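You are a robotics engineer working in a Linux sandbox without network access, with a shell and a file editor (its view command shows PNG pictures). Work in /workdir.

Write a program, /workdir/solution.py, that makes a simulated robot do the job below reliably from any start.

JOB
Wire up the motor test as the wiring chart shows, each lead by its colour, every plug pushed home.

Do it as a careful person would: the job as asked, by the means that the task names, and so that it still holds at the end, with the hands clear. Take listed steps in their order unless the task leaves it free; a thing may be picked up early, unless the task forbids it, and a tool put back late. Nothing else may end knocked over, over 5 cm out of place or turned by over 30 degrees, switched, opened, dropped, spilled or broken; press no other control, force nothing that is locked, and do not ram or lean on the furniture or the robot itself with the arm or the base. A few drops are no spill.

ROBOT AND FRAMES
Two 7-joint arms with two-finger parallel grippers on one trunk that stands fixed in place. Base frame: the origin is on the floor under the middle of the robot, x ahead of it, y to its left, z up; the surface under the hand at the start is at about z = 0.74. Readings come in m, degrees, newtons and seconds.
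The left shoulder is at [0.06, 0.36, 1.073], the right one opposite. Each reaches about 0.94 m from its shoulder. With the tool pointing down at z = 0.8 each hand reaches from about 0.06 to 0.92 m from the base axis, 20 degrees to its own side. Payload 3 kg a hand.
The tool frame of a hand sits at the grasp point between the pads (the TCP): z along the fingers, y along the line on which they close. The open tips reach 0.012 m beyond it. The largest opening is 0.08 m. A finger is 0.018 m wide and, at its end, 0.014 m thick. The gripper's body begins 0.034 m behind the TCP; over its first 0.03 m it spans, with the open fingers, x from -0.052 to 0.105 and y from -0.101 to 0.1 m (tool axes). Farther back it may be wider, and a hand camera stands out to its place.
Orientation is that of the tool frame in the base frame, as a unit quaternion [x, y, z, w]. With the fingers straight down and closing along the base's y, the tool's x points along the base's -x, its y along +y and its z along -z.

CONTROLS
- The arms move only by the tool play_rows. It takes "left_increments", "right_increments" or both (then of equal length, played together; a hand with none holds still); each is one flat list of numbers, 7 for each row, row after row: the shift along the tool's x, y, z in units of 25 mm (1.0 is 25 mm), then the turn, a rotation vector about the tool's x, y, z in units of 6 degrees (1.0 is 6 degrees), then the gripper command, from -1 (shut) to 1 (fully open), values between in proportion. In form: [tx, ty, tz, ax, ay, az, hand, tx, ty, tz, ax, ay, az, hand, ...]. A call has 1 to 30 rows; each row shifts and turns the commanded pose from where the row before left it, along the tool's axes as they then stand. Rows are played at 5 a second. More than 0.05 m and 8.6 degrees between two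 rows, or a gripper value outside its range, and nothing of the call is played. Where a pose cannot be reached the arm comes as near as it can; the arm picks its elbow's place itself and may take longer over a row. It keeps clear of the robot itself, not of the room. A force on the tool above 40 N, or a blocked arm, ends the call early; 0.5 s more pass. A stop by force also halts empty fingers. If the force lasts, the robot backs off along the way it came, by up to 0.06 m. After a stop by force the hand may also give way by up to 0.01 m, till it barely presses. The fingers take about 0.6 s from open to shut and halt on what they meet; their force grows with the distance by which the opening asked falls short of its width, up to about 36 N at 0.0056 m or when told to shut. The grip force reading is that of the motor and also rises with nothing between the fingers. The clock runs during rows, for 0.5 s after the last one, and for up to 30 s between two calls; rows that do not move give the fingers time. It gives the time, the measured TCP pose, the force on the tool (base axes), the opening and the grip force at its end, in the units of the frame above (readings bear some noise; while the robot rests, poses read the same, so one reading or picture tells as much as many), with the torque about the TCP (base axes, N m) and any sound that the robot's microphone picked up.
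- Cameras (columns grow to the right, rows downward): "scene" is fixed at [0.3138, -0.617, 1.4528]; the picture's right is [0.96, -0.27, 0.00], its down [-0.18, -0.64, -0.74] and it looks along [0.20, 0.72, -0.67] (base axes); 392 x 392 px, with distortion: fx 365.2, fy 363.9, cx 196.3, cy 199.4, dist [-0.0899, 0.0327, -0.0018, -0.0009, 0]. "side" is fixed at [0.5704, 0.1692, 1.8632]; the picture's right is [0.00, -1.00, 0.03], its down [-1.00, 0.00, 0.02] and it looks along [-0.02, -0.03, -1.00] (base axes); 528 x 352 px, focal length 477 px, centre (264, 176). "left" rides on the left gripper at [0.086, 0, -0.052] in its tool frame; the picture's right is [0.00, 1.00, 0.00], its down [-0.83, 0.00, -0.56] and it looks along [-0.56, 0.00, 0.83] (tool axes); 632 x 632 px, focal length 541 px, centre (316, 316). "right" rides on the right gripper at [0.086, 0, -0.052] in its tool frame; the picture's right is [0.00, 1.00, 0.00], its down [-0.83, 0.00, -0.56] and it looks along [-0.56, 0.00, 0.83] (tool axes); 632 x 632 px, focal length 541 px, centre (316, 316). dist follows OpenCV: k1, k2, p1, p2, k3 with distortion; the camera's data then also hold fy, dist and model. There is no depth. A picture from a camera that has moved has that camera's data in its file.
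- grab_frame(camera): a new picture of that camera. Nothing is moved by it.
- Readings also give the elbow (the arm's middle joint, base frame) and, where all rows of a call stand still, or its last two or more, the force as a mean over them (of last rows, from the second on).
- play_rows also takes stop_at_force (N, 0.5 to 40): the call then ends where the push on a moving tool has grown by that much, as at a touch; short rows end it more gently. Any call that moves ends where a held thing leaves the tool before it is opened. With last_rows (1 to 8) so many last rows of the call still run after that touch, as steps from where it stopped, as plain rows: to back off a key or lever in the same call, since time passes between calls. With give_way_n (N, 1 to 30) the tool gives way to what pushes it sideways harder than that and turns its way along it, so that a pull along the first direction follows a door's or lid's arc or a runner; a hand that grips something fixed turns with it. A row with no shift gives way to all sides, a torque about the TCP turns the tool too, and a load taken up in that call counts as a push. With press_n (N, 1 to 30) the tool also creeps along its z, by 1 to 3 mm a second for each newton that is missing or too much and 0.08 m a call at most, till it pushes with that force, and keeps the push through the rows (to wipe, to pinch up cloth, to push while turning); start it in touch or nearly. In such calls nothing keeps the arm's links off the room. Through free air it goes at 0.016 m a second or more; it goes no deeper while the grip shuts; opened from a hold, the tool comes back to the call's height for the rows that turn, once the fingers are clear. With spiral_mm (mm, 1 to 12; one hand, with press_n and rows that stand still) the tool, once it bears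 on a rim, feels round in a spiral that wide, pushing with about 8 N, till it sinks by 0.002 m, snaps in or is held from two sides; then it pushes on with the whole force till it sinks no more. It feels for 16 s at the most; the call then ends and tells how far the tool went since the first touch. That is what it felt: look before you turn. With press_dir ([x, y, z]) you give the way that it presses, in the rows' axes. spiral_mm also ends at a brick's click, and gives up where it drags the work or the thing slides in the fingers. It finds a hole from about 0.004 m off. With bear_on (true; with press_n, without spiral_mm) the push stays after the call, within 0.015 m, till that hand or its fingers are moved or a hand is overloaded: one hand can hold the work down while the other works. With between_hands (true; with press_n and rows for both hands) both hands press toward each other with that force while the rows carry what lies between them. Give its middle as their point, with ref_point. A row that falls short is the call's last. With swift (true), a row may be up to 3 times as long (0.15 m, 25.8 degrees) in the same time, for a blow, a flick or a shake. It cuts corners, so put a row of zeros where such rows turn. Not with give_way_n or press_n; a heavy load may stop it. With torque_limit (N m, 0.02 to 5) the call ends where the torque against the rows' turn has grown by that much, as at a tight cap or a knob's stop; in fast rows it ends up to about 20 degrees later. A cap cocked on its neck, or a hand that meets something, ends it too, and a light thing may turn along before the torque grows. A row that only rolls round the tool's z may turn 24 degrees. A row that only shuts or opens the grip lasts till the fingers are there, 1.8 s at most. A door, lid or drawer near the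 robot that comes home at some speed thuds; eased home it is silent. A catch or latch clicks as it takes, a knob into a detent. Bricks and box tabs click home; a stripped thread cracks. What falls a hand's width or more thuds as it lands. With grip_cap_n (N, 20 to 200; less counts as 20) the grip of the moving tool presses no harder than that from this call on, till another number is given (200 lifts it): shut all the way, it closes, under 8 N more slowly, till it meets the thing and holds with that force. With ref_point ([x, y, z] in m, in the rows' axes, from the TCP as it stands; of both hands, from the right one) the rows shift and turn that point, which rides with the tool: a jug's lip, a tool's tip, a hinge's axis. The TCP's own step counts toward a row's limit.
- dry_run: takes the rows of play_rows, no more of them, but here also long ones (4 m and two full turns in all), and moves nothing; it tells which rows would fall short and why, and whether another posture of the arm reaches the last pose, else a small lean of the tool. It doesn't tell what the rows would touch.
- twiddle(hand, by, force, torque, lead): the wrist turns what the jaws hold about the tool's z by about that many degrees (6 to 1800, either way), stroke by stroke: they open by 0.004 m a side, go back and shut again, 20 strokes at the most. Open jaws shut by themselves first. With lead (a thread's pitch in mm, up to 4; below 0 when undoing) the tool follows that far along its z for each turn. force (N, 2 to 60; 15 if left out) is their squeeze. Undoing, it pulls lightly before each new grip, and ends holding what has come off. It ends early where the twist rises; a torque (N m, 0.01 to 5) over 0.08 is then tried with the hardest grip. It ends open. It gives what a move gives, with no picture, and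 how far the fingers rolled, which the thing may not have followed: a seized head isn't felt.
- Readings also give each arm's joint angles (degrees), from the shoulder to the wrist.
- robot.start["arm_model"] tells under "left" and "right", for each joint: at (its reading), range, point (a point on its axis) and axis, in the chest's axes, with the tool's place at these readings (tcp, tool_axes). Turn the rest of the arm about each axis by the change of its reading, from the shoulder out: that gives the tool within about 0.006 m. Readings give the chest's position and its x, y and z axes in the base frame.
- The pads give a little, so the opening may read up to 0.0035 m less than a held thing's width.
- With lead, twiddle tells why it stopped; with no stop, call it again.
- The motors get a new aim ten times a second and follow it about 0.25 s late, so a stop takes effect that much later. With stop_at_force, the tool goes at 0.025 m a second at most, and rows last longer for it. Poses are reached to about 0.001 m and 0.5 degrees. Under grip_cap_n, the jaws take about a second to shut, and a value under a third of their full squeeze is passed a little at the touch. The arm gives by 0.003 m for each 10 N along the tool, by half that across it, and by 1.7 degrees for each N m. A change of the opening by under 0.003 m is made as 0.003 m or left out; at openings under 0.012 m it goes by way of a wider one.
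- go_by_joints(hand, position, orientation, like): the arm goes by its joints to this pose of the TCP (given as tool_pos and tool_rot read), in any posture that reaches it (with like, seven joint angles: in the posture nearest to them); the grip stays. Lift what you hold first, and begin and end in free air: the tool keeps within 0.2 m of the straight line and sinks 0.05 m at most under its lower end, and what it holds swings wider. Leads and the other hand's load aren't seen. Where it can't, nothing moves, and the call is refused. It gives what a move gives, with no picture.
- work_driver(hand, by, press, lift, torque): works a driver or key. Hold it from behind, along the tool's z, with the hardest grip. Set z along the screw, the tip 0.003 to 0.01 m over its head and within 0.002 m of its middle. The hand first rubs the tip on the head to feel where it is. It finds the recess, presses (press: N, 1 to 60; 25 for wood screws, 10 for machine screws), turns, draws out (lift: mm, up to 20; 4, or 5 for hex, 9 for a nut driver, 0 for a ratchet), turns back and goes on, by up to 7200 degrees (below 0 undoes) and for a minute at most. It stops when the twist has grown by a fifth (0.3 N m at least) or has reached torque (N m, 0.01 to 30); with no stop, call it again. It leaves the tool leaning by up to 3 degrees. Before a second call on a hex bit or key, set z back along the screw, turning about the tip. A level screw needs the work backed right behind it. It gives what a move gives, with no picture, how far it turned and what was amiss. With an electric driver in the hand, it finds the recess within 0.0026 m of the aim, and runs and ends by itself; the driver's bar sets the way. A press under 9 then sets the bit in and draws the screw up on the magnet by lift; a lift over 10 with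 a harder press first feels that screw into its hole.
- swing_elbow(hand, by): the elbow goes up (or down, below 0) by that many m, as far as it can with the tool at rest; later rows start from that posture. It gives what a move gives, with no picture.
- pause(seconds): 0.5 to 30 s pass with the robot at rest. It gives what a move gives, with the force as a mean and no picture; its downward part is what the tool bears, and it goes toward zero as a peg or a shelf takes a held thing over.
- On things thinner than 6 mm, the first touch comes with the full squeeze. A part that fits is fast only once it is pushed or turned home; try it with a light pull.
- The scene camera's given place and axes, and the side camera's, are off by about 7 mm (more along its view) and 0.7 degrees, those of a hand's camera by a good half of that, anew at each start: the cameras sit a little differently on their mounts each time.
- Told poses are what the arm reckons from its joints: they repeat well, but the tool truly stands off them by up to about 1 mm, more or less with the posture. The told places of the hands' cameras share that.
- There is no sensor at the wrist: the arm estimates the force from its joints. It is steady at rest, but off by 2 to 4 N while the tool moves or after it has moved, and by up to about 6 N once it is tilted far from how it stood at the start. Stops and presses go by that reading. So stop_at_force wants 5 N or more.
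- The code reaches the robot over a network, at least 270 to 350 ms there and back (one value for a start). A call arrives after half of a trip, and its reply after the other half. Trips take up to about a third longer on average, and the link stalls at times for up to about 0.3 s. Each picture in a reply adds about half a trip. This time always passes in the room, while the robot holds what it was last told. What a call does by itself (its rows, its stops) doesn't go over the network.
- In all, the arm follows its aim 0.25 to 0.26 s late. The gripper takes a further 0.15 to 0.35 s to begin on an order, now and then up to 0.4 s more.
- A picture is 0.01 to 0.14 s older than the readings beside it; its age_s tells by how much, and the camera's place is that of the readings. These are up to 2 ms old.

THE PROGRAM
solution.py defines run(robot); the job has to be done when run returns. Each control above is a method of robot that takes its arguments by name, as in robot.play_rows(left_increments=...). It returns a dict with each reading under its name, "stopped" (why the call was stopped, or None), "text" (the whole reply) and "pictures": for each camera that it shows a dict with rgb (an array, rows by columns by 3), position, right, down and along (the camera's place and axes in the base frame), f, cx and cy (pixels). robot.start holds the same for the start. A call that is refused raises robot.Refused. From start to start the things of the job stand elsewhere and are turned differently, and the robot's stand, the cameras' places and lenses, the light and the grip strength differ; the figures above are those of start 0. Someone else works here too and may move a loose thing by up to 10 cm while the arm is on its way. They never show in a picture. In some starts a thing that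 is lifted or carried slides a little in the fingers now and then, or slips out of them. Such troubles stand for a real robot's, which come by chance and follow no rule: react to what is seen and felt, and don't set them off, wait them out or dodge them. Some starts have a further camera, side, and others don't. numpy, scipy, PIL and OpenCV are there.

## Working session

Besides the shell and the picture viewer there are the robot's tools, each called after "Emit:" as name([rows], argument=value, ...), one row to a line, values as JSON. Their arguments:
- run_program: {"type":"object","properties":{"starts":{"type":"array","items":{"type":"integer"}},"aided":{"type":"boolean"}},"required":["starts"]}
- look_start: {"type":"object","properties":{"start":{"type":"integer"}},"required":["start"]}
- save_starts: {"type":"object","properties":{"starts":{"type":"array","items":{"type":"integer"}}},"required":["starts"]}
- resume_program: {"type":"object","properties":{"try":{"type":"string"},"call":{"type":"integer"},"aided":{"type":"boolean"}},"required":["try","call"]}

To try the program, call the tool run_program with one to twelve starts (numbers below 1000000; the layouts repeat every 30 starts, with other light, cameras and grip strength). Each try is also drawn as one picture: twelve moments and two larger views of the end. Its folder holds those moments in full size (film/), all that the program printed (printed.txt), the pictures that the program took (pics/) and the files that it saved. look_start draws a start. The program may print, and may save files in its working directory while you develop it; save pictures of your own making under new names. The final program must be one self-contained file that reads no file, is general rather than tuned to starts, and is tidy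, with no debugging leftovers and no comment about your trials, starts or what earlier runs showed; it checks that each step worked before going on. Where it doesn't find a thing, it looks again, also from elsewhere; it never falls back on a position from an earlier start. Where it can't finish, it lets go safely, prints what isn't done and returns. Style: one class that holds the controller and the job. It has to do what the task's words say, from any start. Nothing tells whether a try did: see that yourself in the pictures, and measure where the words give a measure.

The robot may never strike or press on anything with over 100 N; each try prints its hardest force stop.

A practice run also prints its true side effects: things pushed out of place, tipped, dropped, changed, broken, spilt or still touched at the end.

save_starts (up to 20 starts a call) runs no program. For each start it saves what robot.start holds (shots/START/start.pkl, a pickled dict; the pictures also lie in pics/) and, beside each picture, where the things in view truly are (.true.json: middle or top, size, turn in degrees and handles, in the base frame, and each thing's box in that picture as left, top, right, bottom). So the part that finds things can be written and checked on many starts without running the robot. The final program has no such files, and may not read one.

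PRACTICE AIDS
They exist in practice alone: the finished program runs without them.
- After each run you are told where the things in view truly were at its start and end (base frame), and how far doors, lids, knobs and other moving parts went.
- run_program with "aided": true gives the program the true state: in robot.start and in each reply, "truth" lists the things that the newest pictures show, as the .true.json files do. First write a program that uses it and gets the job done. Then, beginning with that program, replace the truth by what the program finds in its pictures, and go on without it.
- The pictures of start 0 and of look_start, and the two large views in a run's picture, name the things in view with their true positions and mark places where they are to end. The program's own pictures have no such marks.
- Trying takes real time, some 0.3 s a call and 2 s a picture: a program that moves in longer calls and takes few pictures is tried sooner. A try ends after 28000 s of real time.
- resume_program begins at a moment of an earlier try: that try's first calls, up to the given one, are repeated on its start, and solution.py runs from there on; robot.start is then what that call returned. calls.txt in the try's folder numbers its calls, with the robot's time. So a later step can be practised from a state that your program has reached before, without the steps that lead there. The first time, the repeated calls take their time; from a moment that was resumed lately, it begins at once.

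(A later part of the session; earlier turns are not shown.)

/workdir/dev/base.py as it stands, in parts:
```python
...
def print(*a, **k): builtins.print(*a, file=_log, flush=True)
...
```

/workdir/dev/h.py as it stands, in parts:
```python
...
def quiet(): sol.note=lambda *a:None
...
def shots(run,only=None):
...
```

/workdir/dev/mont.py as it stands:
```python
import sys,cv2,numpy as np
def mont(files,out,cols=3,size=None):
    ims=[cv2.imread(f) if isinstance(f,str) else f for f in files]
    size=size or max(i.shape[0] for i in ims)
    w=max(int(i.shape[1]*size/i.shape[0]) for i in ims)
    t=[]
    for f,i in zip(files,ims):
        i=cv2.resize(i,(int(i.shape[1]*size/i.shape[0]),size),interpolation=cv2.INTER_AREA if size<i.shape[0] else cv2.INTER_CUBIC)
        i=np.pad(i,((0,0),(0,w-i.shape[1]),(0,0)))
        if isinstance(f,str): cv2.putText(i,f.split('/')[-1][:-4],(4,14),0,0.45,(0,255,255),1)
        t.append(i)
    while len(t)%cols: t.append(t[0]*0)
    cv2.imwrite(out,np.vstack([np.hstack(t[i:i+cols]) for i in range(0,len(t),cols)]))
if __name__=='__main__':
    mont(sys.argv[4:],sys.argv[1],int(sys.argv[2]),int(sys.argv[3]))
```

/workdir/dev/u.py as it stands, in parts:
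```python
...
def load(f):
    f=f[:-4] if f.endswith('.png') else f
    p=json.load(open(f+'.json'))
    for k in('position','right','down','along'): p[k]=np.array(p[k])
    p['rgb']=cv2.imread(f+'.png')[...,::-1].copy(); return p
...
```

```bash
cd /workdir && cat src/c_vision.py
```

```text
    # ------------------------------------------------------------------ seeing

    def snapshot(self, hand):
        picture = self.robot.grab_frame(camera=hand)["pictures"][hand]
        return Thing(hand=hand, rgb=picture["rgb"].astype("f4"), focal=picture["f"],
                     centre=np.array([picture["cx"], picture["cy"]]) - 0.5,
                     place=np.array(picture["position"], float),
                     axes=np.array([picture[key] for key in ("right", "down", "along")], float).T,
                     tool=self.place(hand), tool_axes=self.axes(hand), width=self.width(hand))

    def calibrate(self, shots):
        """Finds a hand camera's colour cast, and from the pads' edges its true place on the hand."""
        shot = shots[0]
        grey = blur(np.mean([np.log(s.rgb.mean(2) + 20) for s in shots], 0), 1.3)
        across, down = cv2.Sobel(grey, cv2.CV_32F, 1, 0) / 8, cv2.Sobel(grey, cv2.CV_32F, 0, 1) / 8
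        half, edges = np.mean([s.width for s in shots]) / 2, []
        for side in (-1, 1):
            for start, end, slope in (((0.009, 0.0092, -0.0055), (0.009, 0.0092, 0.0065), side * across),
                                      ((0.007, 0.00815, -0.0065), (-0.007, 0.00815, -0.0065), side * across),
                                      ((0.009, 0.002, 0.0084), (0.009, 0.008, 0.0084), -0.5 * down)):
                points = (np.linspace(start, end, 10) + [0, half, 0]) * [1, side, 1]
                edges.append(((points @ shot.tool_axes.T + shot.tool - shot.place) @ shot.axes, slope))

        def match(shifts, roll=0.0):
            total = 0
            for points, slope in edges:
                local = (points - shifts[:, None]) @ turned(roll)
                found = sample(slope, local[..., :2] / local[..., 2:] * shot.focal + shot.centre)
                total = total + np.sqrt(np.maximum(found.mean(1), 1e-4))
            return total / len(edges)

        shifts = np.concatenate([lattice(np.arange(-0.012, 0.012, 0.0003), np.arange(-0.013, 0.013, 0.0004),
                                         depth).reshape(-1, 3) for depth in np.arange(-0.018, 0.018, 0.0007)])
        first = np.append(shifts[match(shifts).argmax()] * 1000, 0)
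        best = minimize(lambda x: -match(x[None, :3] / 1000, x[3])[0], first, method="Nelder-Mead",
                        options=dict(initial_simplex=np.vstack([first, first + 0.3 * np.eye(4)]),
                                     xatol=0.01, fatol=1e-6))
        table = np.median(np.concatenate([s.rgb[20:300:4, ::4].reshape(-1, 3) for s in shots]), 0)
        gain = WOOD_RGB / table
        gain /= gain.mean()
        note("calibrate", shot.hand, best.x.round(2), round(-best.fun, 2), gain.round(2), table)  #D
        return Thing(shift=best.x[:3] / 1000, roll=best.x[3], gain=gain.astype("f4"),
                     level=float(table @ gain + 18), quality=-best.fun)

    def develop(self, shot):
        """Adds the true camera pose, chroma and brightness, and a mask of the own fingers."""
        camera = self.cameras[shot.hand]
        view = Thing(**vars(shot))
        view.place, view.axes = shot.place + shot.axes @ camera.shift, shot.axes @ turned(camera.roll)
        view.rgb = shot.rgb * camera.gain + 6
        soft = blur(view.rgb, 0.7)
        total = soft.sum(2)
        chroma = -np.diff(soft, axis=2) / total[..., None]
        wooden = np.linalg.norm(chroma - WOOD, axis=2) < 0.035
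        level = np.median(total[wooden]) if wooden.mean() > 0.15 else 0.8 * camera.level
        view.tones = np.dstack([chroma, np.log(total / level)]).astype("f4")
        view.free = np.ones(total.shape, "f4")
        for side in (-1, 1):
            corners = np.array([(x, side * (shot.width / 2 + y), z) for x in (-0.0095, 0.0095) for y, z in (
                (-0.0005, 0.011), (0.013, 0.011), (-0.0005, -0.008), (0.018, -0.008), (0.012, -0.034),
                (0.036, -0.034))]) @ shot.tool_axes.T + shot.tool
            cv2.fillConvexPoly(view.free, cv2.convexHull(pixels(view, corners).astype("i4")), 0.0)
        view.shares = {}
        return view

    def look(self, hand):
        return self.develop(self.snapshot(hand))

    @staticmethod
    def share(view, colour):
        """How much each pixel looks like a lead of this colour, from 0 to 1."""
        if colour not in view.shares:
            way = np.array(LEADS[colour]) - WOOD
            length = np.linalg.norm(way)
            offset = view.tones[..., :2] - WOOD
            along, beside = offset @ way / length ** 2, offset @ [-way[1], way[0]] / length
            if colour == "black":
                dark = -view.tones[..., 2]
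                share = (np.clip(2 * dark + 1.6 * np.minimum(along, 1) - 1.2, 0, 1) * np.clip(along / 0.3, 0, 1)
                         * np.clip(4 * dark - 0.4, 0, 1) * np.clip(4.4 - 2 * along, 0, 1))
            else:
                share = np.clip((along - 0.3) / 0.4, 0, 1)
            share *= np.exp(-0.5 * (beside / 0.07) ** 2)
            view.shares[colour] = share.astype("f4")
        return view.shares[colour]

    @staticmethod
    def find_ring(view, guess, reach=0.006):
        """The middle of the socket ring near the guess, and how clear it is."""
        circle = np.array([heading(angle) for angle in range(0, 360, 12)])
        rings = np.array([0.0012, 0.0027, 0.0044, 0.0082, 0.0108])[:, None, None] * circle
        tones = view.tones * np.float32([1, 1, 0.15])
        centre = np.array(guess, float)
        for radius, pitch in ((reach, 0.0005), (0.0006, 0.0001)):
            steps = np.arange(-radius, radius + 1e-9, pitch)
            centres = (lattice(steps, steps) + centre).reshape(-1, 3)
            where = pixels(view, centres[:, None, None] + rings)
            seen = sample(tones, where)
            valid = sample(view.free, where[:, 4]) > 0.99

            def typical(values):
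                return np.sort(values * valid, 1)[:, 5:24].mean(1)

            step = seen[:, 3] - seen[:, 4]
            outline = typical(np.einsum("nkc,nc->nk", step, unit(np.median(step, 1))))
            hole, rim, face = seen[:, 0, :, 2], seen[:, 1, :, 2], seen[:, 2, :, 2]
            core = np.maximum(typical(rim - np.maximum(hole, face)), 0.5 * typical(face - hole))
            score = outline + np.maximum(core, 0)
            centre = centres[score.argmax()]
        return centre, float(score.max())

    def socket(self, name):
        box, label = name.split()
        return self.on_box(self.boxes[box], *BOXES[box]["sockets"][label][:2])

    @staticmethod
    def on_box(box, x, y):
        return box.place + turned(box.yaw) @ [x, y, 0]

    def match_box(self, name, views):
        """Matches a painted plan of the box to the views, then sets it by its socket rings."""
        model, pitch = BOXES[name], 0.002
        x0, x1, y0, y1 = model["body"]
        plan = lattice(np.arange(x0 + 0.004, x1 - 0.002, pitch), np.arange(y0 + 0.004, y1 - 0.002, pitch))
        weights = np.float32([1, 1, 0.02 if name == "stand" else 0.08])
        tone = {key: np.float32([a, b, np.log(c)]) * weights for key, (a, b, c) in PAINTS.items()}
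        painted = np.zeros(plan.shape, "f4") + tone[model["paint"]]
        for paint, area in model["marks"]:
            painted[within(plan, area)] = tone[paint]
        for x, y, paint in model["sockets"].values():
            painted[np.linalg.norm(plan - [x, y, 0], axis=2) < 0.0095] = tone[paint]
        painted = blur(painted, 0.8)

        steps, middle = np.arange(-0.44, 0.44, pitch), np.array([0.63, 0.05, model["top"]])
        mosaic, cover = 0, 1e-6
        for view in views:
            where = pixels(view, lattice(steps, steps) + middle)
            glare = sample(blur(view.tones[..., 2], 5), where)
            weight = 1e4 * (sample(view.free, where) * np.exp(
                -((where - view.centre) ** 2).sum(2) / 250 ** 2 - 6 * glare))[..., None]
            mosaic, cover = mosaic + weight * sample(blur(view.tones * weights, 1.5), where), cover + weight
        mosaic, guesses = (mosaic / cover).astype("f4"), []
        for yaw in range(-36, 37, 3):
            image = sample(mosaic, ((lattice(steps, steps) @ turned(yaw).T)[..., 1::-1] - steps[0]) / pitch)
            score = cv2.matchTemplate(image, painted, cv2.TM_CCOEFF_NORMED)
            mean = cv2.boxFilter(image[..., :2], -1, plan.shape[1::-1], anchor=(0, 0))
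            score -= 3 * np.linalg.norm(mean - painted[..., :2].mean((0, 1)), axis=2)[:len(score), :score.shape[1]]
            for i, j in peaks(score, 2, 15):
                place = middle + turned(yaw) @ ([steps[i], steps[j], 0] - plan[0, 0])
                guesses.append(Thing(name=name, place=place, yaw=yaw, score=float(score[i, j])))
        rivals = []
        for guess in sorted(guesses, key=lambda g: -g.score):
            if len(rivals) < 3 and all(span(guess.place, rival.place) > 0.03 for rival in rivals):
                rivals.append(guess)
        for rival in rivals:
            rival.score += 2 * min(self.set_by_rings(rival, views), 0.2)
        note("box", name, [(r.place[:2].round(3), round(r.yaw), round(r.score, 2)) for r in rivals])  #D
        return [rival for rival in rivals if rival.score > 0.5]

    def find_boxes(self, views):
        """Takes the best set of matches in which no two boxes share a place."""
        sets = [boxes for boxes in product(*(self.match_box(name, views) for name in BOXES))
                if all(span(self.on_box(a, 0.03, 0), self.on_box(b, 0.03, 0)) > 0.08
                       for a, b in combinations(boxes, 2))]
        if sets:
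            self.boxes = {box.name: box for box in max(sets, key=lambda boxes: sum(b.score for b in boxes))}
        return bool(sets)

    def set_by_rings(self, box, views):
        """Shifts and turns a box onto the rings of its empty sockets; gives their mean clearness."""
        planned, found, scores = [], [], []
        for label, (x, y, _) in BOXES[box.name]["sockets"].items():
            if f"{box.name} {label}" not in self.home:
                guess = self.on_box(box, x, y)
                rings = [self.find_ring(view, guess) for view in views
                         if sample(view.free, pixels(view, guess)) > 0.99]
                centre, score = max(rings, key=lambda ring: ring[1], default=(guess, 0.0))
                scores.append(score)
                if score > 0.05:
                    planned.append([x, y, 0])
                    found.append(centre)
        if len(found) > 1:
            a, b = np.array(planned) - np.mean(planned, 0), np.array(found) - np.mean(found, 0)
            box.yaw = bearing([(a * b).sum(), np.cross(a, b)[:, 2].sum()])
        if found:
            box.place = np.mean(found, 0) - turned(box.yaw) @ np.mean(planned, 0)
        return float(np.mean(scores)) if scores else 0.1

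    def read_chart(self, view, foot):
        """Pairs the terminals by the colours of their dots on the chart, which leans near foot."""
        size = view.focal / np.linalg.norm(view.place - foot)
        paper = ((np.linalg.norm(view.tones[..., :2] - PAINTS["white"][:2], axis=2) < 0.05)
                 & (view.tones[..., 2] > np.percentile(view.tones[..., 2], 95) - 0.55)).astype("u1")
        clear = view.free * self.off_boxes(view)
        _, labels, stats, _ = cv2.connectedComponentsWithStats(cv2.morphologyEx(
            cv2.morphologyEx(paper * (clear > 0), cv2.MORPH_CLOSE, np.ones((5, 5))),
            cv2.MORPH_OPEN, np.ones((5, 5))))
        if len(stats) < 2:
            return {}
        sheet = np.zeros(paper.shape, "f4")
        cv2.fillConvexPoly(sheet, cv2.convexHull(cv2.findNonZero(
            (labels == 1 + stats[1:, cv2.CC_STAT_AREA].argmax()).astype("u1"))), 1.0)
        steps = np.arange(-16, 17) / size
        radius = np.linalg.norm(lattice(steps, steps), axis=2)
        disc, halo = (radius < 0.0042).astype("f4"), ((radius > 0.008) & (radius < 0.012)).astype("f4")
        around = cv2.filter2D(paper.astype("f4"), -1, halo / halo.sum())
        white = np.median(view.tones[(sheet > 0) & (paper > 0)], 0)
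        ink = np.clip((white[2] - 0.6 - view.tones[..., 2]) / 0.4, 0, 1) * (
            np.linalg.norm(view.tones[..., :2] - white[:2], axis=2) < 0.08)
        hues = {colour: unit(np.array(chroma) - white[:2]) for colour, chroma in LEADS.items() if colour != "black"}
        tint = view.tones[..., :2] - white[:2]
        dots = []
        for colour in LEADS:
            dyed = ink if colour == "black" else np.clip(
                np.linalg.norm(tint, axis=2) / 0.08 - 0.7, 0, 1) * (unit(tint) @ hues[colour] > 0.9)
            score = cv2.filter2D(dyed.astype("f4"), -1, disc / disc.sum()) * np.minimum(around / 0.6, 1)
            score = blur(score * sheet * clear, 1)
            for i, j in peaks(score, 2, int(0.015 * size)):
                dots.append(Thing(colour=colour, score=score[i, j], place=on_plane(
                    view, (j, i), foot, unit(np.array([-1.0, 0.0, 0.6])))))
        note("dots", [(d.colour[:3], round(float(d.score), 2)) for d in dots])  #D
        if min(dot.score for dot in dots) < 0.55:
            return {}

        def misfit(row):
            places = np.array([dot.place for dot in row])
            return np.linalg.svd(places - places.mean(0))[1][1]

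        back = sorted(min(combinations(dots, 6), key=misfit), key=lambda dot: -dot.place[1])
        along = unit(back[-1].place - back[0].place)
        front = sorted((dot for dot in dots if all(dot is not b for b in back)), key=lambda dot: dot.place @ along)

        def depth(dot):
            return np.linalg.norm(np.cross(dot.place - back[0].place, along))

        note('chart', misfit(back), [d.colour[:3] for d in back], [(d.colour[:3], round(depth(d), 3)) for d in front])  #D
        if misfit(back) > 0.022 or min(depth(dot) for dot in front) < 0.02:
            return {}
        order = back + sorted(front[:2], key=depth) + sorted(front[2:4], key=depth) + front[4:]
        names = BACK_ROW + ["stand A", "stand C", "stand B", "stand D", "voltmeter NEG", "voltmeter POS"]
        return {colour: [name for name, dot in zip(names, order) if dot.colour == colour] for colour in LEADS}

    def find_plugs(self, view, colour, height=LYING):
        """The plugs of a colour that lie flat at this height, the clearest first."""
        share = self.share(view, colour) * view.free
        steps = np.arange(-0.4, 0.4, 0.0015)
        floor = lattice(steps, steps) + on_plane(view, view.centre, height * UP)
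        image = sample(share, pixels(view, floor))
        likely = (blur(image, 2) > 0.5) & (blur(image, 10) < 0.6)
        middles = floor[likely & (self.ground(floor) < height)]
        layers = np.dstack([share, np.maximum(share, 0.5 * (1 - view.free))]) - 0.5

        def mean(layer, xs, ys, angle):
            points = lattice(np.linspace(*xs), [y * side for y in ys for side in (-1, 1)]).reshape(-1, 3)
            return sample(layers, pixels(view, middles[:, None] + points @ turned(angle).T))[..., layer].mean(1) + 0.5

        scores = np.zeros((36, len(middles)))
        for k in range(36 if len(middles) else 0):
            barrel = mean(0, (-0.012, 0.012, 7), (0.001, 0.004), k * 10)
            flanks = mean(1, (-0.017, 0.017, 8), (0.0085, 0.011), k * 10)
            front = mean(1, (0.019, 0.026, 3), (0.003, 0.005), k * 10)
            neck = mean(0, (-0.028, -0.017, 5), (0.001,), k * 10)
            shoulders = mean(1, (-0.031, -0.022, 3), (0.005, 0.0075), k * 10)
            scores[k] = (barrel - flanks) * (1 - 0.8 * front) * (1 - 0.7 * shoulders) * (0.4 + 0.6 * neck)
        plugs = []
        while len(plugs) < 6 and scores.size and scores.max() > 0.3:
            k, n = np.unravel_index(scores.argmax(), scores.shape)
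            axis = heading(k * 10)
            guess = Thing(colour=colour, front=middles[n] + axis * BARREL / 2, axis=axis)
            plug = self.fit_plug([view], guess, turned(k * 10), (3, 3, 0.3, 1, 10))
            plug.score = scores[k, n] * (0.6 * plug.sides + 0.4 * plug.face) * (0.5 + 0.5 * self.tail(view, plug))
            plugs.append(plug)
            scores[:, within((middles - middles[n]) @ turned(k * 10), (-0.028, 0.015, -0.008, 0.008))] = 0
        return sorted((plug for plug in plugs if plug.score > 0.2), key=lambda plug: -plug.score)

    def tail(self, view, plug):
        """How clearly a cable goes on from the back of a lying plug, from 0 to 1."""
        lengths = np.linspace(0, 0.03, 12)
        points = np.array([[(-0.04 - lengths, shift + lengths * np.tan(np.radians(bend)) + beside, -lengths / 8)
                            for beside in (0, -0.005, 0.005)]
                           for shift in np.linspace(-0.003, 0.003, 7) for bend in range(-40, 41, 4)])
        where = pixels(view, plug.front + points.transpose(0, 1, 3, 2) @ turned(bearing(plug.axis)).T)
        if plug.colour == "black":
            seen = -sample(view.tones[..., 2], where) / 0.4
        else:
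            seen = sample(self.share(view, plug.colour), where) / 0.6
        ridge = np.clip(seen[:, 0] - seen[:, 1:].max(1), 0, 1)
        return float(np.where(sample(view.free, where[:, 0]) > 0.5, ridge, 0.6).mean(1).max())

    @staticmethod
    def outline(view, front, axis, facing):
        """Pixels on a barrel's outline, their outward normals, and which end (or 0) they are on."""
        eye = view.place - front
        toward = unit(eye - axis * (eye @ axis))
        lean = np.degrees(np.arccos(RADIUS / (eye @ toward)))
        arc = 180 if facing else 0
        spots = [(-length, side * lean, 0) for side in (-1, 1) for length in np.linspace(0.001, 0.027, 14)]
        spots += [(0, arc + side * angle, 1) for side in (-1, 1) for angle in range(28 if facing else 4, 70, 8)]
        spots += [(-BARREL, 180 - arc + side * angle, -1) for side in (-1, 1) for angle in (52, 60, 68)]
        along, angle, end = np.array(spots).T
        radial = (np.outer(np.cos(np.radians(angle)), toward)
                  + np.outer(np.sin(np.radians(angle)), np.cross(axis, toward)))
        points = front + np.outer(along, axis) + RADIUS * radial
        tangent = np.where(end[:, None] == 0, axis, np.cross(axis, radial))
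        outward = np.where(end[:, None] == 0, radial, np.outer(end, axis))
        where = pixels(view, points)
        normal = unit(pixels(view, points + 1e-4 * tangent) - where)[:, ::-1] * [1, -1]
        normal *= np.sign(((pixels(view, points + 1e-4 * outward) - where) * normal).sum(1))[:, None]
        return where, normal, end

    def trace(self, view, colour, where, normal, scope):
        """Moves outline pixels along their normals onto the barrel's edge; tells how sure each is."""
        offsets = np.arange(-scope, scope + 0.01, 0.5)
        normal = normal[:, None]
        line = where[:, None] + offsets[:, None] * normal
        contrast = np.linalg.norm(np.sqrt(sample(view.rgb, line + 1.2 * normal))
                                  - np.sqrt(sample(view.rgb, line - 1.2 * normal)), axis=2)
        share = self.share(view, colour)
        drop = sample(share, line - 3 * normal) - sample(share, line + 3 * normal)
        merit = (np.minimum(contrast, 2 + 0.2 * contrast) * np.clip(drop + 0.1, 0, 0.5)
                 * np.exp(-0.5 * (offsets / scope) ** 2))
        rough = offsets[merit.argmax(1)]
        weight = (contrast * np.exp(-0.5 * ((offsets - rough[:, None]) / 2) ** 2)) ** 4 + 1e-9
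        offset = (weight * offsets).sum(1) / weight.sum(1)
        return where + offset[:, None] * normal[:, 0], np.clip((merit.max(1) - 0.15) / 0.4, 0, 1)

    def fit_plug(self, views, plug, frame, leeway):
        """Fits a barrel to the edges in the views.

        The frame's first axis lies along the plug. The leeway is how far off the guess may be: in
        shifts along the frame's axes (mm), then in turns about its second and third (degrees).
        """
        leeway = np.array(leeway, float)

        def posed(x):
            axis = Rotation.from_rotvec(frame @ [0, x[3], x[4]], degrees=True).apply(plug.axis)
            return plug.front + frame @ x[:3] / 1000 + (axis - plug.axis) * BARREL / 2, axis

        def outlines(x):
            return [self.outline(view, *posed(x), (view.place - plug.front) @ plug.axis > 0) for view in views]

        def misses(x):
            return ((np.concatenate([line[0] for line in outlines(x)]) - edges) * normals).sum(1)

        def residuals(x):
            miss = misses(x)
            return np.append(0.85 * trust * np.sign(miss) * np.sqrt(np.log1p(miss ** 2)), x / leeway)

        x = np.zeros(5)
        for scope in (0.004, 0.002, 0.0008):
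            lines = outlines(x)
            traced = [self.trace(view, plug.colour, where, normal,
                                 2 + scope * view.focal / np.linalg.norm(view.place - plug.front))
                      for view, (where, normal, _) in zip(views, lines)]
            edges, trust = map(np.concatenate, zip(*traced))
            _, normals, end = map(np.concatenate, zip(*lines))
            x = least_squares(residuals, x, x_scale=leeway, max_nfev=15, xtol=1e-3, ftol=1e-3).x
        agree = trust * (np.abs(misses(x)) < 1.5)
        front, axis = posed(x)
        return Thing(colour=plug.colour, front=front, axis=axis, change=x,
                     sides=float(agree[end == 0].mean()), face=float(agree[end == 1].mean()))

    def ground(self, points):
        """Height of the table or of the box top under these points."""
        height = np.full(points.shape[:-1], TABLE)
        for name, box in self.boxes.items():
            height[within((points - box.place) @ turned(box.yaw), BOXES[name]["body"])] = BOXES[name]["top"]
        return height

    def off_boxes(self, view, margin=0.005):
        """Mask of the pixels that show no box."""
        mask = np.ones(view.free.shape, "f4")
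        for name, box in self.boxes.items():
            for top, (x0, x1, y0, y1) in [(BOXES[name]["top"], BOXES[name]["body"])] + BOXES[name]["humps"]:
                corners = [self.on_box(box, x, y) + UP * (z - box.place[2]) for x, y, z in product(
                    (x0 - margin, x1 + margin), (y0 - margin, y1 + margin), (TABLE, top))]
                cv2.fillConvexPoly(mask, cv2.convexHull(pixels(view, np.array(corners)).astype("i4")), 0.0)
        return mask
```

```bash
cd /workdir && awk '$1>=59 && $1<=92' runs/014_start6/log.txt | cut -c1-220; echo; awk '$1>=148 && $1<=155' runs/014_start6/log.txt | cut -c1-220; head -12 runs/014_start6/log.txt | cut -c1-200; ls runs/014_start6
```

```text
 59  128 held 1 score 0.78 sides 0.62 face 0.88 front [-1.2 -0.2 22.5] slant -2.0 TRUE [[0.0, 0.2, 10.8, -32.0, 1]]
 59  128 ring voltmeter POS [0.2 0.1 0. ] 0.28
 60  130    move right [ 0.468  -0.0487  0.8396] [-45.   0.   2.] err [ 0.1  0.9 -0.2] F [0.1 0.5 2. ] w 0.0113 q [ 91  29 -51 132  44  37  51]
 61  130 held 15 score 0.70 sides 0.57 face 0.78 front [-1.7 -0.4 22.6] slant -0.5 TRUE [[-0.4, -0.3, 10.4, -32.0, 2]]
 61  130 ring voltmeter POS [-0.1 -0.4  0. ] 0.33
 62  132    move right [ 0.4673 -0.0481  0.8306] [-45.   0.   1.] err [ 0.2 -0.8 -0.4] F [-0.8  0.9  0.6] w 0.0113 q [ 91  31 -50 132  44  36  52]
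 63  133    move right [ 0.4673 -0.0481  0.8306] [-45.   0.   1.] err [0.1 0.3 0.7] F [-0.5  1.6  0.2] w 0.0113 q [ 91  31 -50 132  44  36  52]
 64  135 peck (0, 0) start [0.1 0.3 3.7] end [-0.3  0.4 -2.3] depth 2.3 F [ 0.2 -2.5 13.1]
 65  137 press 26 False depth 2.4 [ 0.4681 -0.049   0.7886] F [-1.1 -2.9 26.7] w 0.0113
 66  139 press 30 False depth 2.6 [ 0.4687 -0.0492  0.7884] F [-1.5 -3.4 30.3] w 0.0113
 67  142 press 30 False depth 3.7 [ 0.4695 -0.0498  0.7873] F [-0.5 -4.5 29.6] w 0.0113
 68  143 relax depth 3.6 F [ 2.5 -1.2  5.6]
 68  143 SETBACK a plug did not snap home
 69  145    move right [ 0.4684 -0.0484  0.92  ] [-45.  -0.   0.] err [-1.1 -0.2 -1.4] F [1.5 0.4 0.1] w 0.0113 q [106  20 -68 133  29  43  62]
 69  145 spot [ 0.3   -0.04   0.746] cost 0.0 room 0.146 apart 0.133 anchor 0.236
 70  149    move right [ 0.3    -0.04    0.8066] [37.  0.  0.] err [0.4 0.8 0.9] F [1.8 1.3 0.9] w 0.0113 q [110  19 -48 152  43  20 -15]
 70  149    move left [0.42 0.46 1.1 ] [-90.  -0. -75.] err [0.2 0.3 0.6] F [0.6 0.5 3.4] w 0.0263 q [ 53 -80 -81 137  -2  79 -88]
 71  151    move right [ 0.3    -0.04    0.7786] [37.  0.  0.] err [ 0.2 -0.  -0.3] F [-0.1  1.3  1. ] w 0.0113 q [101  24 -38 150  53  18 -22]
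 72  153    fingers right 0.03 0.0302 0.0
 72  153 ===== green ['voltmeter POS']
 73  156    move right [ 0.2716 -0.04    1.07  ] [ 0.  0. 15.] err [-0.1 -1.1  0.6] F [ 0.5  0.4 -0.5] w 0.0443 q [102 -35 -46 142 -11  71  67]
 73  156    move left [0.42 0.46 1.1 ] [-90.  -0. -75.] err [-0.2 -0.4  0.4] F [ 2.  -0.5  3. ] w 0.0263 q [ 53 -80 -81 137  -2  79 -88]
 75  163    move right [ 0.2875 -0.0318  0.8552] [185.   0.   0.] err [-0.7  0.2 -1.2] F [-0.4  0.1  0.1] w 0.0204 q [141 -54 -96 150 -74  57 -81]
 75  163    move left [0.42 0.46 1.1 ] [-90.  -0. -75.] err [ 0.3  0.4 -0.6] F [ 1.5 -0.3  2.4] w 0.0263 q [ 53 -80 -81 137  -2  79 -88]
 76  163 grasp green right [ 0.2872 -0.0319  0.755 ] [185.   0.   0.] cost 2.9 score 0.59 [ 0.2872 -0.0319  0.7458] 5 TRUE [([0.29, -0.032, 0.746], 4.0, 90), ([0.487, 0.103, 0.783], -125.0, 0)]
 77  165    move right [ 0.2872 -0.0319  0.771 ] [185.   0.   0.] err [-0.5 -0.2 -0. ] F [ 0.2  2.1 -1.5] w 0.0204 q [ 152  -57 -113  146  -87   50  -75]
 78  167    move right [ 0.2872 -0.0319  0.755 ] [185.   0.   0.] err [ 0.5 -0.  -0.5] F [0.9 0.8 2. ] w 0.0204 q [ 154  -58 -116  145  -90   50  -74]
 79  168    fingers right 0 0.0106 35.0
 81  178    move right [0.44   0.1273 1.0194] [-90.   0.  35.] err [-0.6 -0.4  1.3] F [-0.8  1.3  1. ] w 0.0106 q [ 164  -16 -112  128   21   20  119]
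 81  178    move left [0.44   0.3514 1.0772] [-90.   0. -75.] err [-0.5  0.4  0.6] F [1.5 0.4 3.9] w 0.0263 q [ 60 -79 -82 149  -2  61 -87]
 82  178 held 1 score 0.84 sides 0.71 face 0.92 front [11.5 -0.2  9.7] slant 90.7 TRUE [[2.6, 0.6, 8.7, 8.0, 124]]
 83  181    move left [0.4393 0.1567 1.0247] [-90.   0. -75.] err [ 0.6 -0.1 -0.3] F [0.9 0.5 3.2] w 0.0263 q [ 87 -76 -89 160  -3  23 -87]
 84  182    fingers left 0 0.0023 35.3
 85  184    fingers right 0.03 0.0296 0.0
 86  187    move right [0.4393 0.1247 1.0071] [-90.   0. 125.] err [0.6 1.6 4.9] F [ 1.   2.2 -0.8] w 0.0296 q [ 144 -100  -95  138    3  -13   77]
 87  188    fingers right 0 0.0113 34.3
 88  190    fingers left 0.026 0.0263 0.1
 89  191    move left [0.4393 0.2145 1.0406] [-90.   0. -75.] err [-0.6 -0.2  0.9] F [ 1.4 -0.7  2.7] w 0.0263 q [ 76 -77 -86 159  -3  35 -87]
 89  191 SETBACK an arm did not get where it was sent
 89  191 spot [ 0.3   -0.04   0.746] cost 0.0 room 0.146 apart 0.133 anchor 0.236
 90  197    move right [ 0.3    -0.04    0.7857] [37.  0.  0.] err [ 0.2 -0.5  1.3] F [1.4 0.6 0.2] w 0.0113 q [ 155  -42 -116  147  -77   39   68]
 90  197    move left [0.42 0.46 1.1 ] [-90.   0. -75.] err [ 0.1  1.1 -1.6] F [ 1.1 -0.7  2.4] w 0.0263 q [ 53 -80 -81 137  -2  79 -88]
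 91  198 STOP stopped in row 6 (right hand): the force on the tool changed by as much as was asked; the commanded pose now lies on the row's line, as far along as the tool got
 91  198    move right [ 0.3    -0.04    0.7577] [37.  0.  0.] err [ 0.9 -1.2 10.3] F [1.2 0.9 1.8] w 0.0113 q [ 154  -51 -116  146  -84   44   71]
 92  200    fingers right 0.03 0.0302 0.1
 92  200 ===== green ['voltmeter POS']

148  324    fingers left 0.026 0.0263 0.0
149  326    move left [ 0.441  -0.0066  1.039 ] [-90.   0. -76.] err [-0.7 -0.7 -0.4] F [ 1.4 -0.5  2.8] w 0.0263 q [122 -74 -89 152   6  -3 -87]
150  330    move right [0.4678 0.0065 0.8866] [-45.   0.   1.] err [-0.6  0.5  0.7] F [-0.2  1.6 -0.7] w 0.0111 q [ 164  -30 -122  126  -37   44  111]
150  330    move left [0.42 0.46 1.1 ] [-90.  -0. -77.] err [0.9 0.3 1.2] F [1.5 0.5 3.5] w 0.0263 q [ 53 -79 -82 137   0  79 -90]
151  330 held 1 score 0.79 sides 0.48 face 1.00 front [-1.3 -0.3 23.1] slant -0.7 TRUE []
151  330 ring voltmeter NEG [-1.   0.7  0. ] 0.31
152  332    move right [0.4668 0.0081 0.8401] [-45.   0.   1.] err [ 1.1 -1.2  6.8] F [-0.7 -0.3  0.2] w 0.0111 q [ 164  -39 -122  124  -49   44  119]
153  332 held 1 score 0.83 sides 0.58 face 1.00 front [-0.6 -0.6 23.5] slant 1.7 TRUE []
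153  332 ring voltmeter NEG [ 0.  -0.5  0. ] 0.30
154  334    move right [0.4668 0.008  0.8315] [-45.   0.  -2.] err [ 1.3 -3.2 12.8] F [ 1.2  0.4 -0.4] w 0.0111 q [ 164  -39 -123  124  -49   44  119]
154  334 SETBACK an arm did not get where it was sent
155  335    move right [0.4681 0.0048 0.92  ] [-45.  -0.   1.] err [-0.5  0.1 -0.4] F [ 2.1  1.6 -1.2] w 0.0111 q [ 155  -33 -111  125  -40   50  113]
155  335 spot [ 0.3   -0.02   0.746] cost 0.0 room 0.145 apart 0.156 anchor 0.234
  1    3    move left [0.5746 0.47   1.1541] [ 0.  0. 22.] err [ 0.3  0.  -0.5] F [0.8 0.6 1.9] w 0.044 q [ -8   8  -3  93  -4 100 -11]
  1    3    move right [ 0.5746 -0.36    1.1541] [ 0.  0. 22.] err [-0.   0.  -0.4] F [1.4 0.9 1.1] w 0.044 q [  6   6  -6  96   1 100   0]
  4    6    move left [0.6346 0.24   1.1541] [ 0.  0. 22.] err [-0.8 -0.1  0.1] F [1.  1.3 0.8] w 0.044 q [  5  21   6  75   2 105  12]
  4    6    move right [ 0.6346 -0.1     1.1541] [ 0.  0. 22.] err [-0.3  0.2 -0.7] F [2.3 0.4 0.5] w 0.044 q [ 19  31   4  60   7 109  24]
  7   10    move left [0.3542 0.2    1.1171] [0. 0. 3.] err [ 1.5 -0.1 -0.8] F [-0.4  0.1  1.4] w 0.044 q [ 12 -40  13 147  10  75  20]
  7   10    move right [ 0.3542 -0.14    1.1171] [0. 0. 3.] err [1.3 0.4 0.7] F [1.2 0.4 0.7] w 0.044 q [ 26 -32   8 142   6  73  31]
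  9   10 calibrate left [ 2.48  1.16 -5.95 -0.16] 0.43 [0.96 1.   1.03] [131. 101.  66.]
  9   10 calibrate right [-2.04  5.17  6.36 -0.35] 0.39 [0.95 1.01 1.03] [134. 101.  67.]
  9   10 box supply [(([0.64 , 0.272]), 2, 0.87), (([0.977, 0.232]), -33, 0.15), (([0.583, 0.266]), 9, -0.17)]
  9   10 box switch [(([0.646, 0.123]), 0, 1.31), (([0.654, 0.153]), -36, 0.61), (([0.656, 0.094]), 36, 0.52)]
  9   10 box ammeter [(([ 0.648, -0.003]), -2, 1.33), (([0.993, 0.224]), -36, 0.75), (([ 0.468, -0.021]), 0, 0.84)]
  9   10 box voltmeter [(([ 0.468, -0.021]), 0, 1.23), (([0.472, 0.01 ]), -24, 0.6), (([ 0.474, -0.053]), 30, 0.58)]
calls.txt
film
film.png
log.txt
pics
printed.txt
solution.py
tape.pkl
```

```bash
cd /workdir && cat dev/h.py; grep -l spiral runs/*/solution.py | head; ls runs | tr '\n' ' '; python3 -c "
import pickle
s=pickle.load(open('shots/0/start.pkl','rb'))
import json
for h in ('left','right'):
    m=s['arm_model'][h]
    print(h, m if not isinstance(m,dict) else '')
    if isinstance(m,dict):
        for k,v in m.items(): print('  ',k,v)
"
```

```text
import sys; sys.path.insert(0,'/workdir/dev')
import sol
from sol import *
from mont import mont
def quiet(): sol.note=lambda *a:None
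def surveyed(run):
    f='/workdir/runs/%s/w.pkl'%run
    w=Wiring(Tape(None,'/workdir/runs/'+run,9999))
    if os.path.exists(f):
        d=pickle.load(open(f,'rb')); w.cameras,w.boxes,w.chart=d[:3]; w.overview=[w.develop(s) for s in shots(run)[:6]]
    else:
        w.survey(); pickle.dump((w.cameras,w.boxes,w.chart),open(f,'wb'))
    return w
def tape(run):
    f=open('/workdir/runs/%s/tape.pkl'%run,'rb'); o=[]
    try:
        while 1: o.append(pickle.load(f))
    except Exception: return o
def shots(run,only=None):
    o=[]
    for n,(name,kw,r) in enumerate(tape(run)):
        if isinstance(r,str): continue
        if name!='grab_frame': st=r; continue
        h=kw['camera']; p=r['pictures'][h]
        if only is not None and n not in only or h not in SIDE: continue
        o.append(Thing(n=n,hand=h,rgb=cv2.imdecode(p['rgb'],1).astype('f4'),focal=p['f'],centre=np.array([p['cx'],p['cy']])-0.5,place=np.array(p['position']),axes=np.array([p[k] for k in('right','down','along')]).T,tool=np.array(st[h+'_tool_pos']),tool_axes=Rotation.from_quat(st[h+'_tool_rot']).as_matrix(),width=st[h+'_opening'],truth=r.get('truth')))
    return o
def topview(views,res=0.002,z=TABLE):
    G=lattice(np.arange(0.95,0.2,-res),np.arange(0.75,-0.65,-res),z); m=0;c=1e-6
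    for v in views:
        wh=pixels(v,G); wt=sample(v.free,wh)[...,None]*np.exp(-((wh-v.centre)**2).sum(2,keepdims=True)/90**2).astype('f8')*1e20
        m=m+wt*sample(v.rgb,wh)*400/np.median(v.rgb.sum(2)); c=c+wt
    return np.clip(m/c,0,255).astype('u1')[...,::-1].copy(),G
runs/007_start0/solution.py
003_start0 004_start0 005_start0 006_start0 007_start0 008_start0 008_start13 008_start16 008_start17 008_start21 008_start6 009_start0 010_start0 011_start0 012_start0 012_start1 012_start2 012_start3 012_start4 012_start5 012_start6 012_start7 012_start8 012_start9 013_start0 013_start1 013_start2 013_start3 013_start4 013_start5 013_start6 013_start7 013_start8 013_start9 014_start0 014_start3 014_start6 left 
   at [-1.82, -36.16, 4.55, 159.75, 3.28, 56.39, 0.12]
   range [[-164.0, 164.0], [-99.0, 99.0], [-164.0, 164.0], [6.0, 174.0], [-164.0, 164.0], [-33.0, 179.0], [-209.0, 119.0]]
   point [[0.06, 0.36, 0.0], [0.06, 0.36, 0.0], [-0.1264, 0.3541, 0.2551], [-0.0598, 0.3496, 0.3037], [0.3056, 0.3446, 0.1596], [0.3056, 0.3446, 0.1596], [0.3935, 0.3444, 0.0525]]
   axis [[0.0, 0.0, -1.0], [-0.0318, 0.9995, 0.0], [0.5898, 0.0188, -0.8074], [0.0324, 0.9984, 0.0468], [-0.8326, 0.001, 0.5538], [0.0007, 1.0, -0.0008], [0.0004, 0.0008, 1.0]]
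   slides [False, False, False, False, False, False, False]
   tcp [0.3935, 0.3443, -0.0475]
   tool_axes [[-1.0, -0.0014, 0.0004], [-0.0014, 1.0, -0.0008], [-0.0004, -0.0008, -1.0]]
right 
   at [31.2, -15.58, 9.14, 135.55, 2.82, 59.84, 38.6]
   range [[-164.0, 164.0], [-99.0, 99.0], [-164.0, 164.0], [6.0, 174.0], [-164.0, 164.0], [-33.0, 179.0], [-209.0, 119.0]]
   point [[0.06, -0.36, 0.0], [0.06, -0.36, 0.0], [-0.0126, -0.404, 0.3044], [0.0477, -0.3521, 0.3263], [0.3371, -0.1159, 0.2048], [0.3371, -0.1159, 0.2048], [0.4059, -0.061, 0.0978]]
   axis [[0.0, 0.0, 1.0], [-0.5181, 0.8553, 0.0], [-0.2297, -0.1391, 0.9633], [-0.6424, 0.7652, -0.0426], [0.676, 0.5395, -0.5019], [-0.6239, 0.7815, -0.0002], [0.0005, 0.0002, -1.0]]
   slides [False, False, False, False, False, False, False]
   tcp [0.406, -0.061, -0.0022]
   tool_axes [[-1.0, 0.0, -0.0005], [0.0, 1.0, 0.0002], [0.0005, 0.0002, -1.0]]
```

```bash
cd /workdir && cat > dev/t4.py <<'E'
from h import *
quiet()
ims=[]
for run,ns in (('014_start3',[28,34,36,73,138,171]),('014_start6',[33,61,153])):
    for s in shots(run,ns):
        im=s.rgb[230:632,150:482].astype('u1')[...,::-1].copy()
        im=cv2.resize(im,None,fx=1.3,fy=1.3,interpolation=cv2.INTER_CUBIC)
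        cv2.putText(im,'%s %d'%(run[4:],s.n),(5,20),0,0.6,(0,255,255),2); ims.append(im)
while len(ims)%3: ims.append(ims[0]*0)
cv2.imwrite('v/a.png',np.vstack([np.hstack(ims[i:i+3]) for i in range(0,len(ims),3)]))
E
cd dev && python3 t4.py 2>&1 | tail -3; cd ..; ls dev/v 2>/dev/null; grep -n spiral runs/007_start0/solution.py; cat runs/007_start0/printed.txt | cut -c1-400 | tail -30
```

```text
65:    r = b.go('right', (p, R), still=2, press_n=28, press_dir=d, spiral_mm=4); extra(r)
right clock 47.6 real 6.3 (4.2) rows 5 [ 0.4998 -0.0734  0.8287] err [-0.0002 -0.0004  0.001 ] aerr 0.33 F [-4.1, 0.1, 5.7] T [0.02, 0.38, 0.07] open 0.0112 35.8 q [49.7, 20.9, -19.5, 139.2, -40.7, 5.3, 72.3] None []
right clock 49.8 real 11.7 (5.4) rows 7 [ 0.4994 -0.0729  0.8236] err [-0.0004  0.0005 -0.0051] aerr 0.25 F [-3.6, 1.1, 5.7] T [-0.12, 0.38, 0.01] open 0.0112 36.0 q [49.8, 21.8, -19.7, 138.9, -40.8, 4.7, 72.5] None []
[] ['stopped', 'text', "right joints allow a turn about the tool's z of", 'truth', 'pictures']
right clock 52.1 real 16.8 (5.1) rows 7 [ 0.4998 -0.0728  0.8208] err [ 0.0004  0.0001 -0.0028] aerr 0.36 F [-3.8, -1.7, 15.4] T [-0.2, 0.21, -0.01] open 0.0112 36.4 q [50.8, 22.4, -20.6, 138.7, -41.5, 4.2, 73.4] None []
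[] ['stopped', 'text', "right joints allow a turn about the tool's z of", 'truth', 'pictures']
right clock 54.5 real 21.0 (4.2) rows 7 [ 0.4998 -0.0727  0.8168] err [ 0.      0.0001 -0.004 ] aerr 0.20 F [-4.6, -2.7, 20.8] T [-0.16, 0.16, 0.01] open 0.0112 36.3 q [51.5, 23.3, -21.4, 138.5, -41.8, 3.3, 74.2] None []
['heard: snap'] ['stopped', 'text', "right joints allow a turn about the tool's z of", 'heard', 'truth', 'pictures']
pic right 1.6 None
    {'name': 'yellow plug', 'centre': [0.5, -0.073, 0.801], 'yaw': -97.0, 'tilt': 2, 'foot_top_z': [0.776, 0.826]}
    {'name': 'yellow plug', 'centre': [0.423, -0.286, 0.746], 'yaw': 141.0, 'tilt': 90, 'foot_top_z': [0.738, 0.754]}
right clock 57.4 real 27.5 (2.8) rows 5 [ 0.4998 -0.0727  0.8168] err [ 0.     0.    -0.004] aerr 0.02 F [-5.0, -0.5, 11.9] T [-0.11, 0.2, 0.0] open 0.0112 35.6 q [51.7, 23.4, -21.6, 138.5, -41.9, 3.2, 74.2] None []
[] ['stopped', 'text', "right joints allow a turn about the tool's z of", 'truth', 'pictures']
right clock 59.3 real 29.9 (2.4) rows 5 [ 0.4998 -0.0727  0.8168] err [ 0.     0.    -0.004] aerr 0.02 F [-3.7, 2.2, 2.2] T [-0.03, 0.16, 0.01] open 0.0112 35.9 q [51.5, 23.3, -21.4, 138.5, -41.8, 3.3, 74.0] None []
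[] ['stopped', 'text', "right joints allow a turn about the tool's z of", 'truth', 'pictures']
right clock 61.9 real 36.1 (6.2) rows 5 [ 0.501  -0.072   0.8209] err [0.0012 0.0007 0.0001] aerr 0.16 F [1.9, 2.6, -1.1] T [-0.01, 0.07, 0.02] open 0.0112 35.9 q [51.4, 22.6, -21.3, 138.6, -41.6, 3.8, 73.8] None []
[] ['stopped', 'text', "right joints allow a turn about the tool's z of", 'truth', 'pictures']
right clock 63.8 real 40.8 (4.7) rows 5 [ 0.5006 -0.0727  0.8249] err [-0.0004 -0.0007  0.    ] aerr 0.16 F [1.5, 1.5, 0.1] T [-0.06, 0.15, -0.03] open 0.0112 35.6 q [50.9, 21.8, -20.8, 138.9, -41.3, 4.4, 73.2] None []
[] ['stopped', 'text', "right joints allow a turn about the tool's z of", 'truth', 'pictures']
right clock 65.3 real 43.9 (3.1) rows 3 [ 0.502  -0.0712  0.8298] err [ 0.     -0.0002  0.0001] aerr 0.27 F [-0.3, 0.4, 0.1] T [-0.05, 0.15, -0.01] open 0.0112 36.0 q [49.6, 20.9, -19.1, 138.8, -39.9, 5.7, 71.6] None []
    {'name': 'yellow plug', 'centre': [0.502, -0.071, 0.814], 'yaw': -97.0, 'tilt': 2, 'foot_top_z': [0.789, 0.839]}
    {'name': 'yellow plug', 'centre': [0.423, -0.286, 0.746], 'yaw': 141.0, 'tilt': 90, 'foot_top_z': [0.738, 0.754]}
right clock 79.0 real 75.7 (30.1) rows 3 [ 0.4985 -0.0716  0.8161] err [-0.0035 -0.0004 -0.0137] aerr 0.99 F [-3.0, 0.1, 1.4] T [-0.23, 0.26, 0.19] open 0.0112 36.4 q [54.5, 23.9, -24.4, 138.9, -41.9, 1.6, 75.1] stopped in row 3 (right hand): it sank and bears again, or is held from two sides; the commanded pose is now the measured one []
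['the right tool went since the first touch: [-0.0005, -0.0007, -0.0012]', 'stopped in row 3 (right hand): it sank and bears again, or is held from two sides; the commanded pose is now the measured one'] ['stopped', 'text', "right joints allow a turn about the tool's z of", 'the right tool went since the first touch', 'stopped in row 3 (right hand)', 'truth', 'pictures']
    {'name': 'yellow plug', 'centre': [0.499, -0.071, 0.801], 'yaw': -99.0, 'tilt': 3, 'foot_top_z': [0.776, 0.826]}
    {'name': 'yellow plug', 'centre': [0.424, -0.287, 0.746], 'yaw': 141.0, 'tilt': 90, 'foot_top_z': [0.738, 0.754]}
```

View /workdir/dev/v/a.png

```text
The path /workdir/dev/v/a.png does not exist. Please provide a valid path.
```

```bash
cd /workdir && ls dev/v v 2>&1 | head; cd /workdir && python3 dev/t4.py && ls -la v/a.png
```

```text
ls: cannot access 'dev/v': No such file or directory
v:
a.png
b.png
o.txt
side0.png
side1.png
side2.png
side3.png
side4.png
-rw-r--r-- 1 agent agent 2362813 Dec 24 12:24 v/a.png
```

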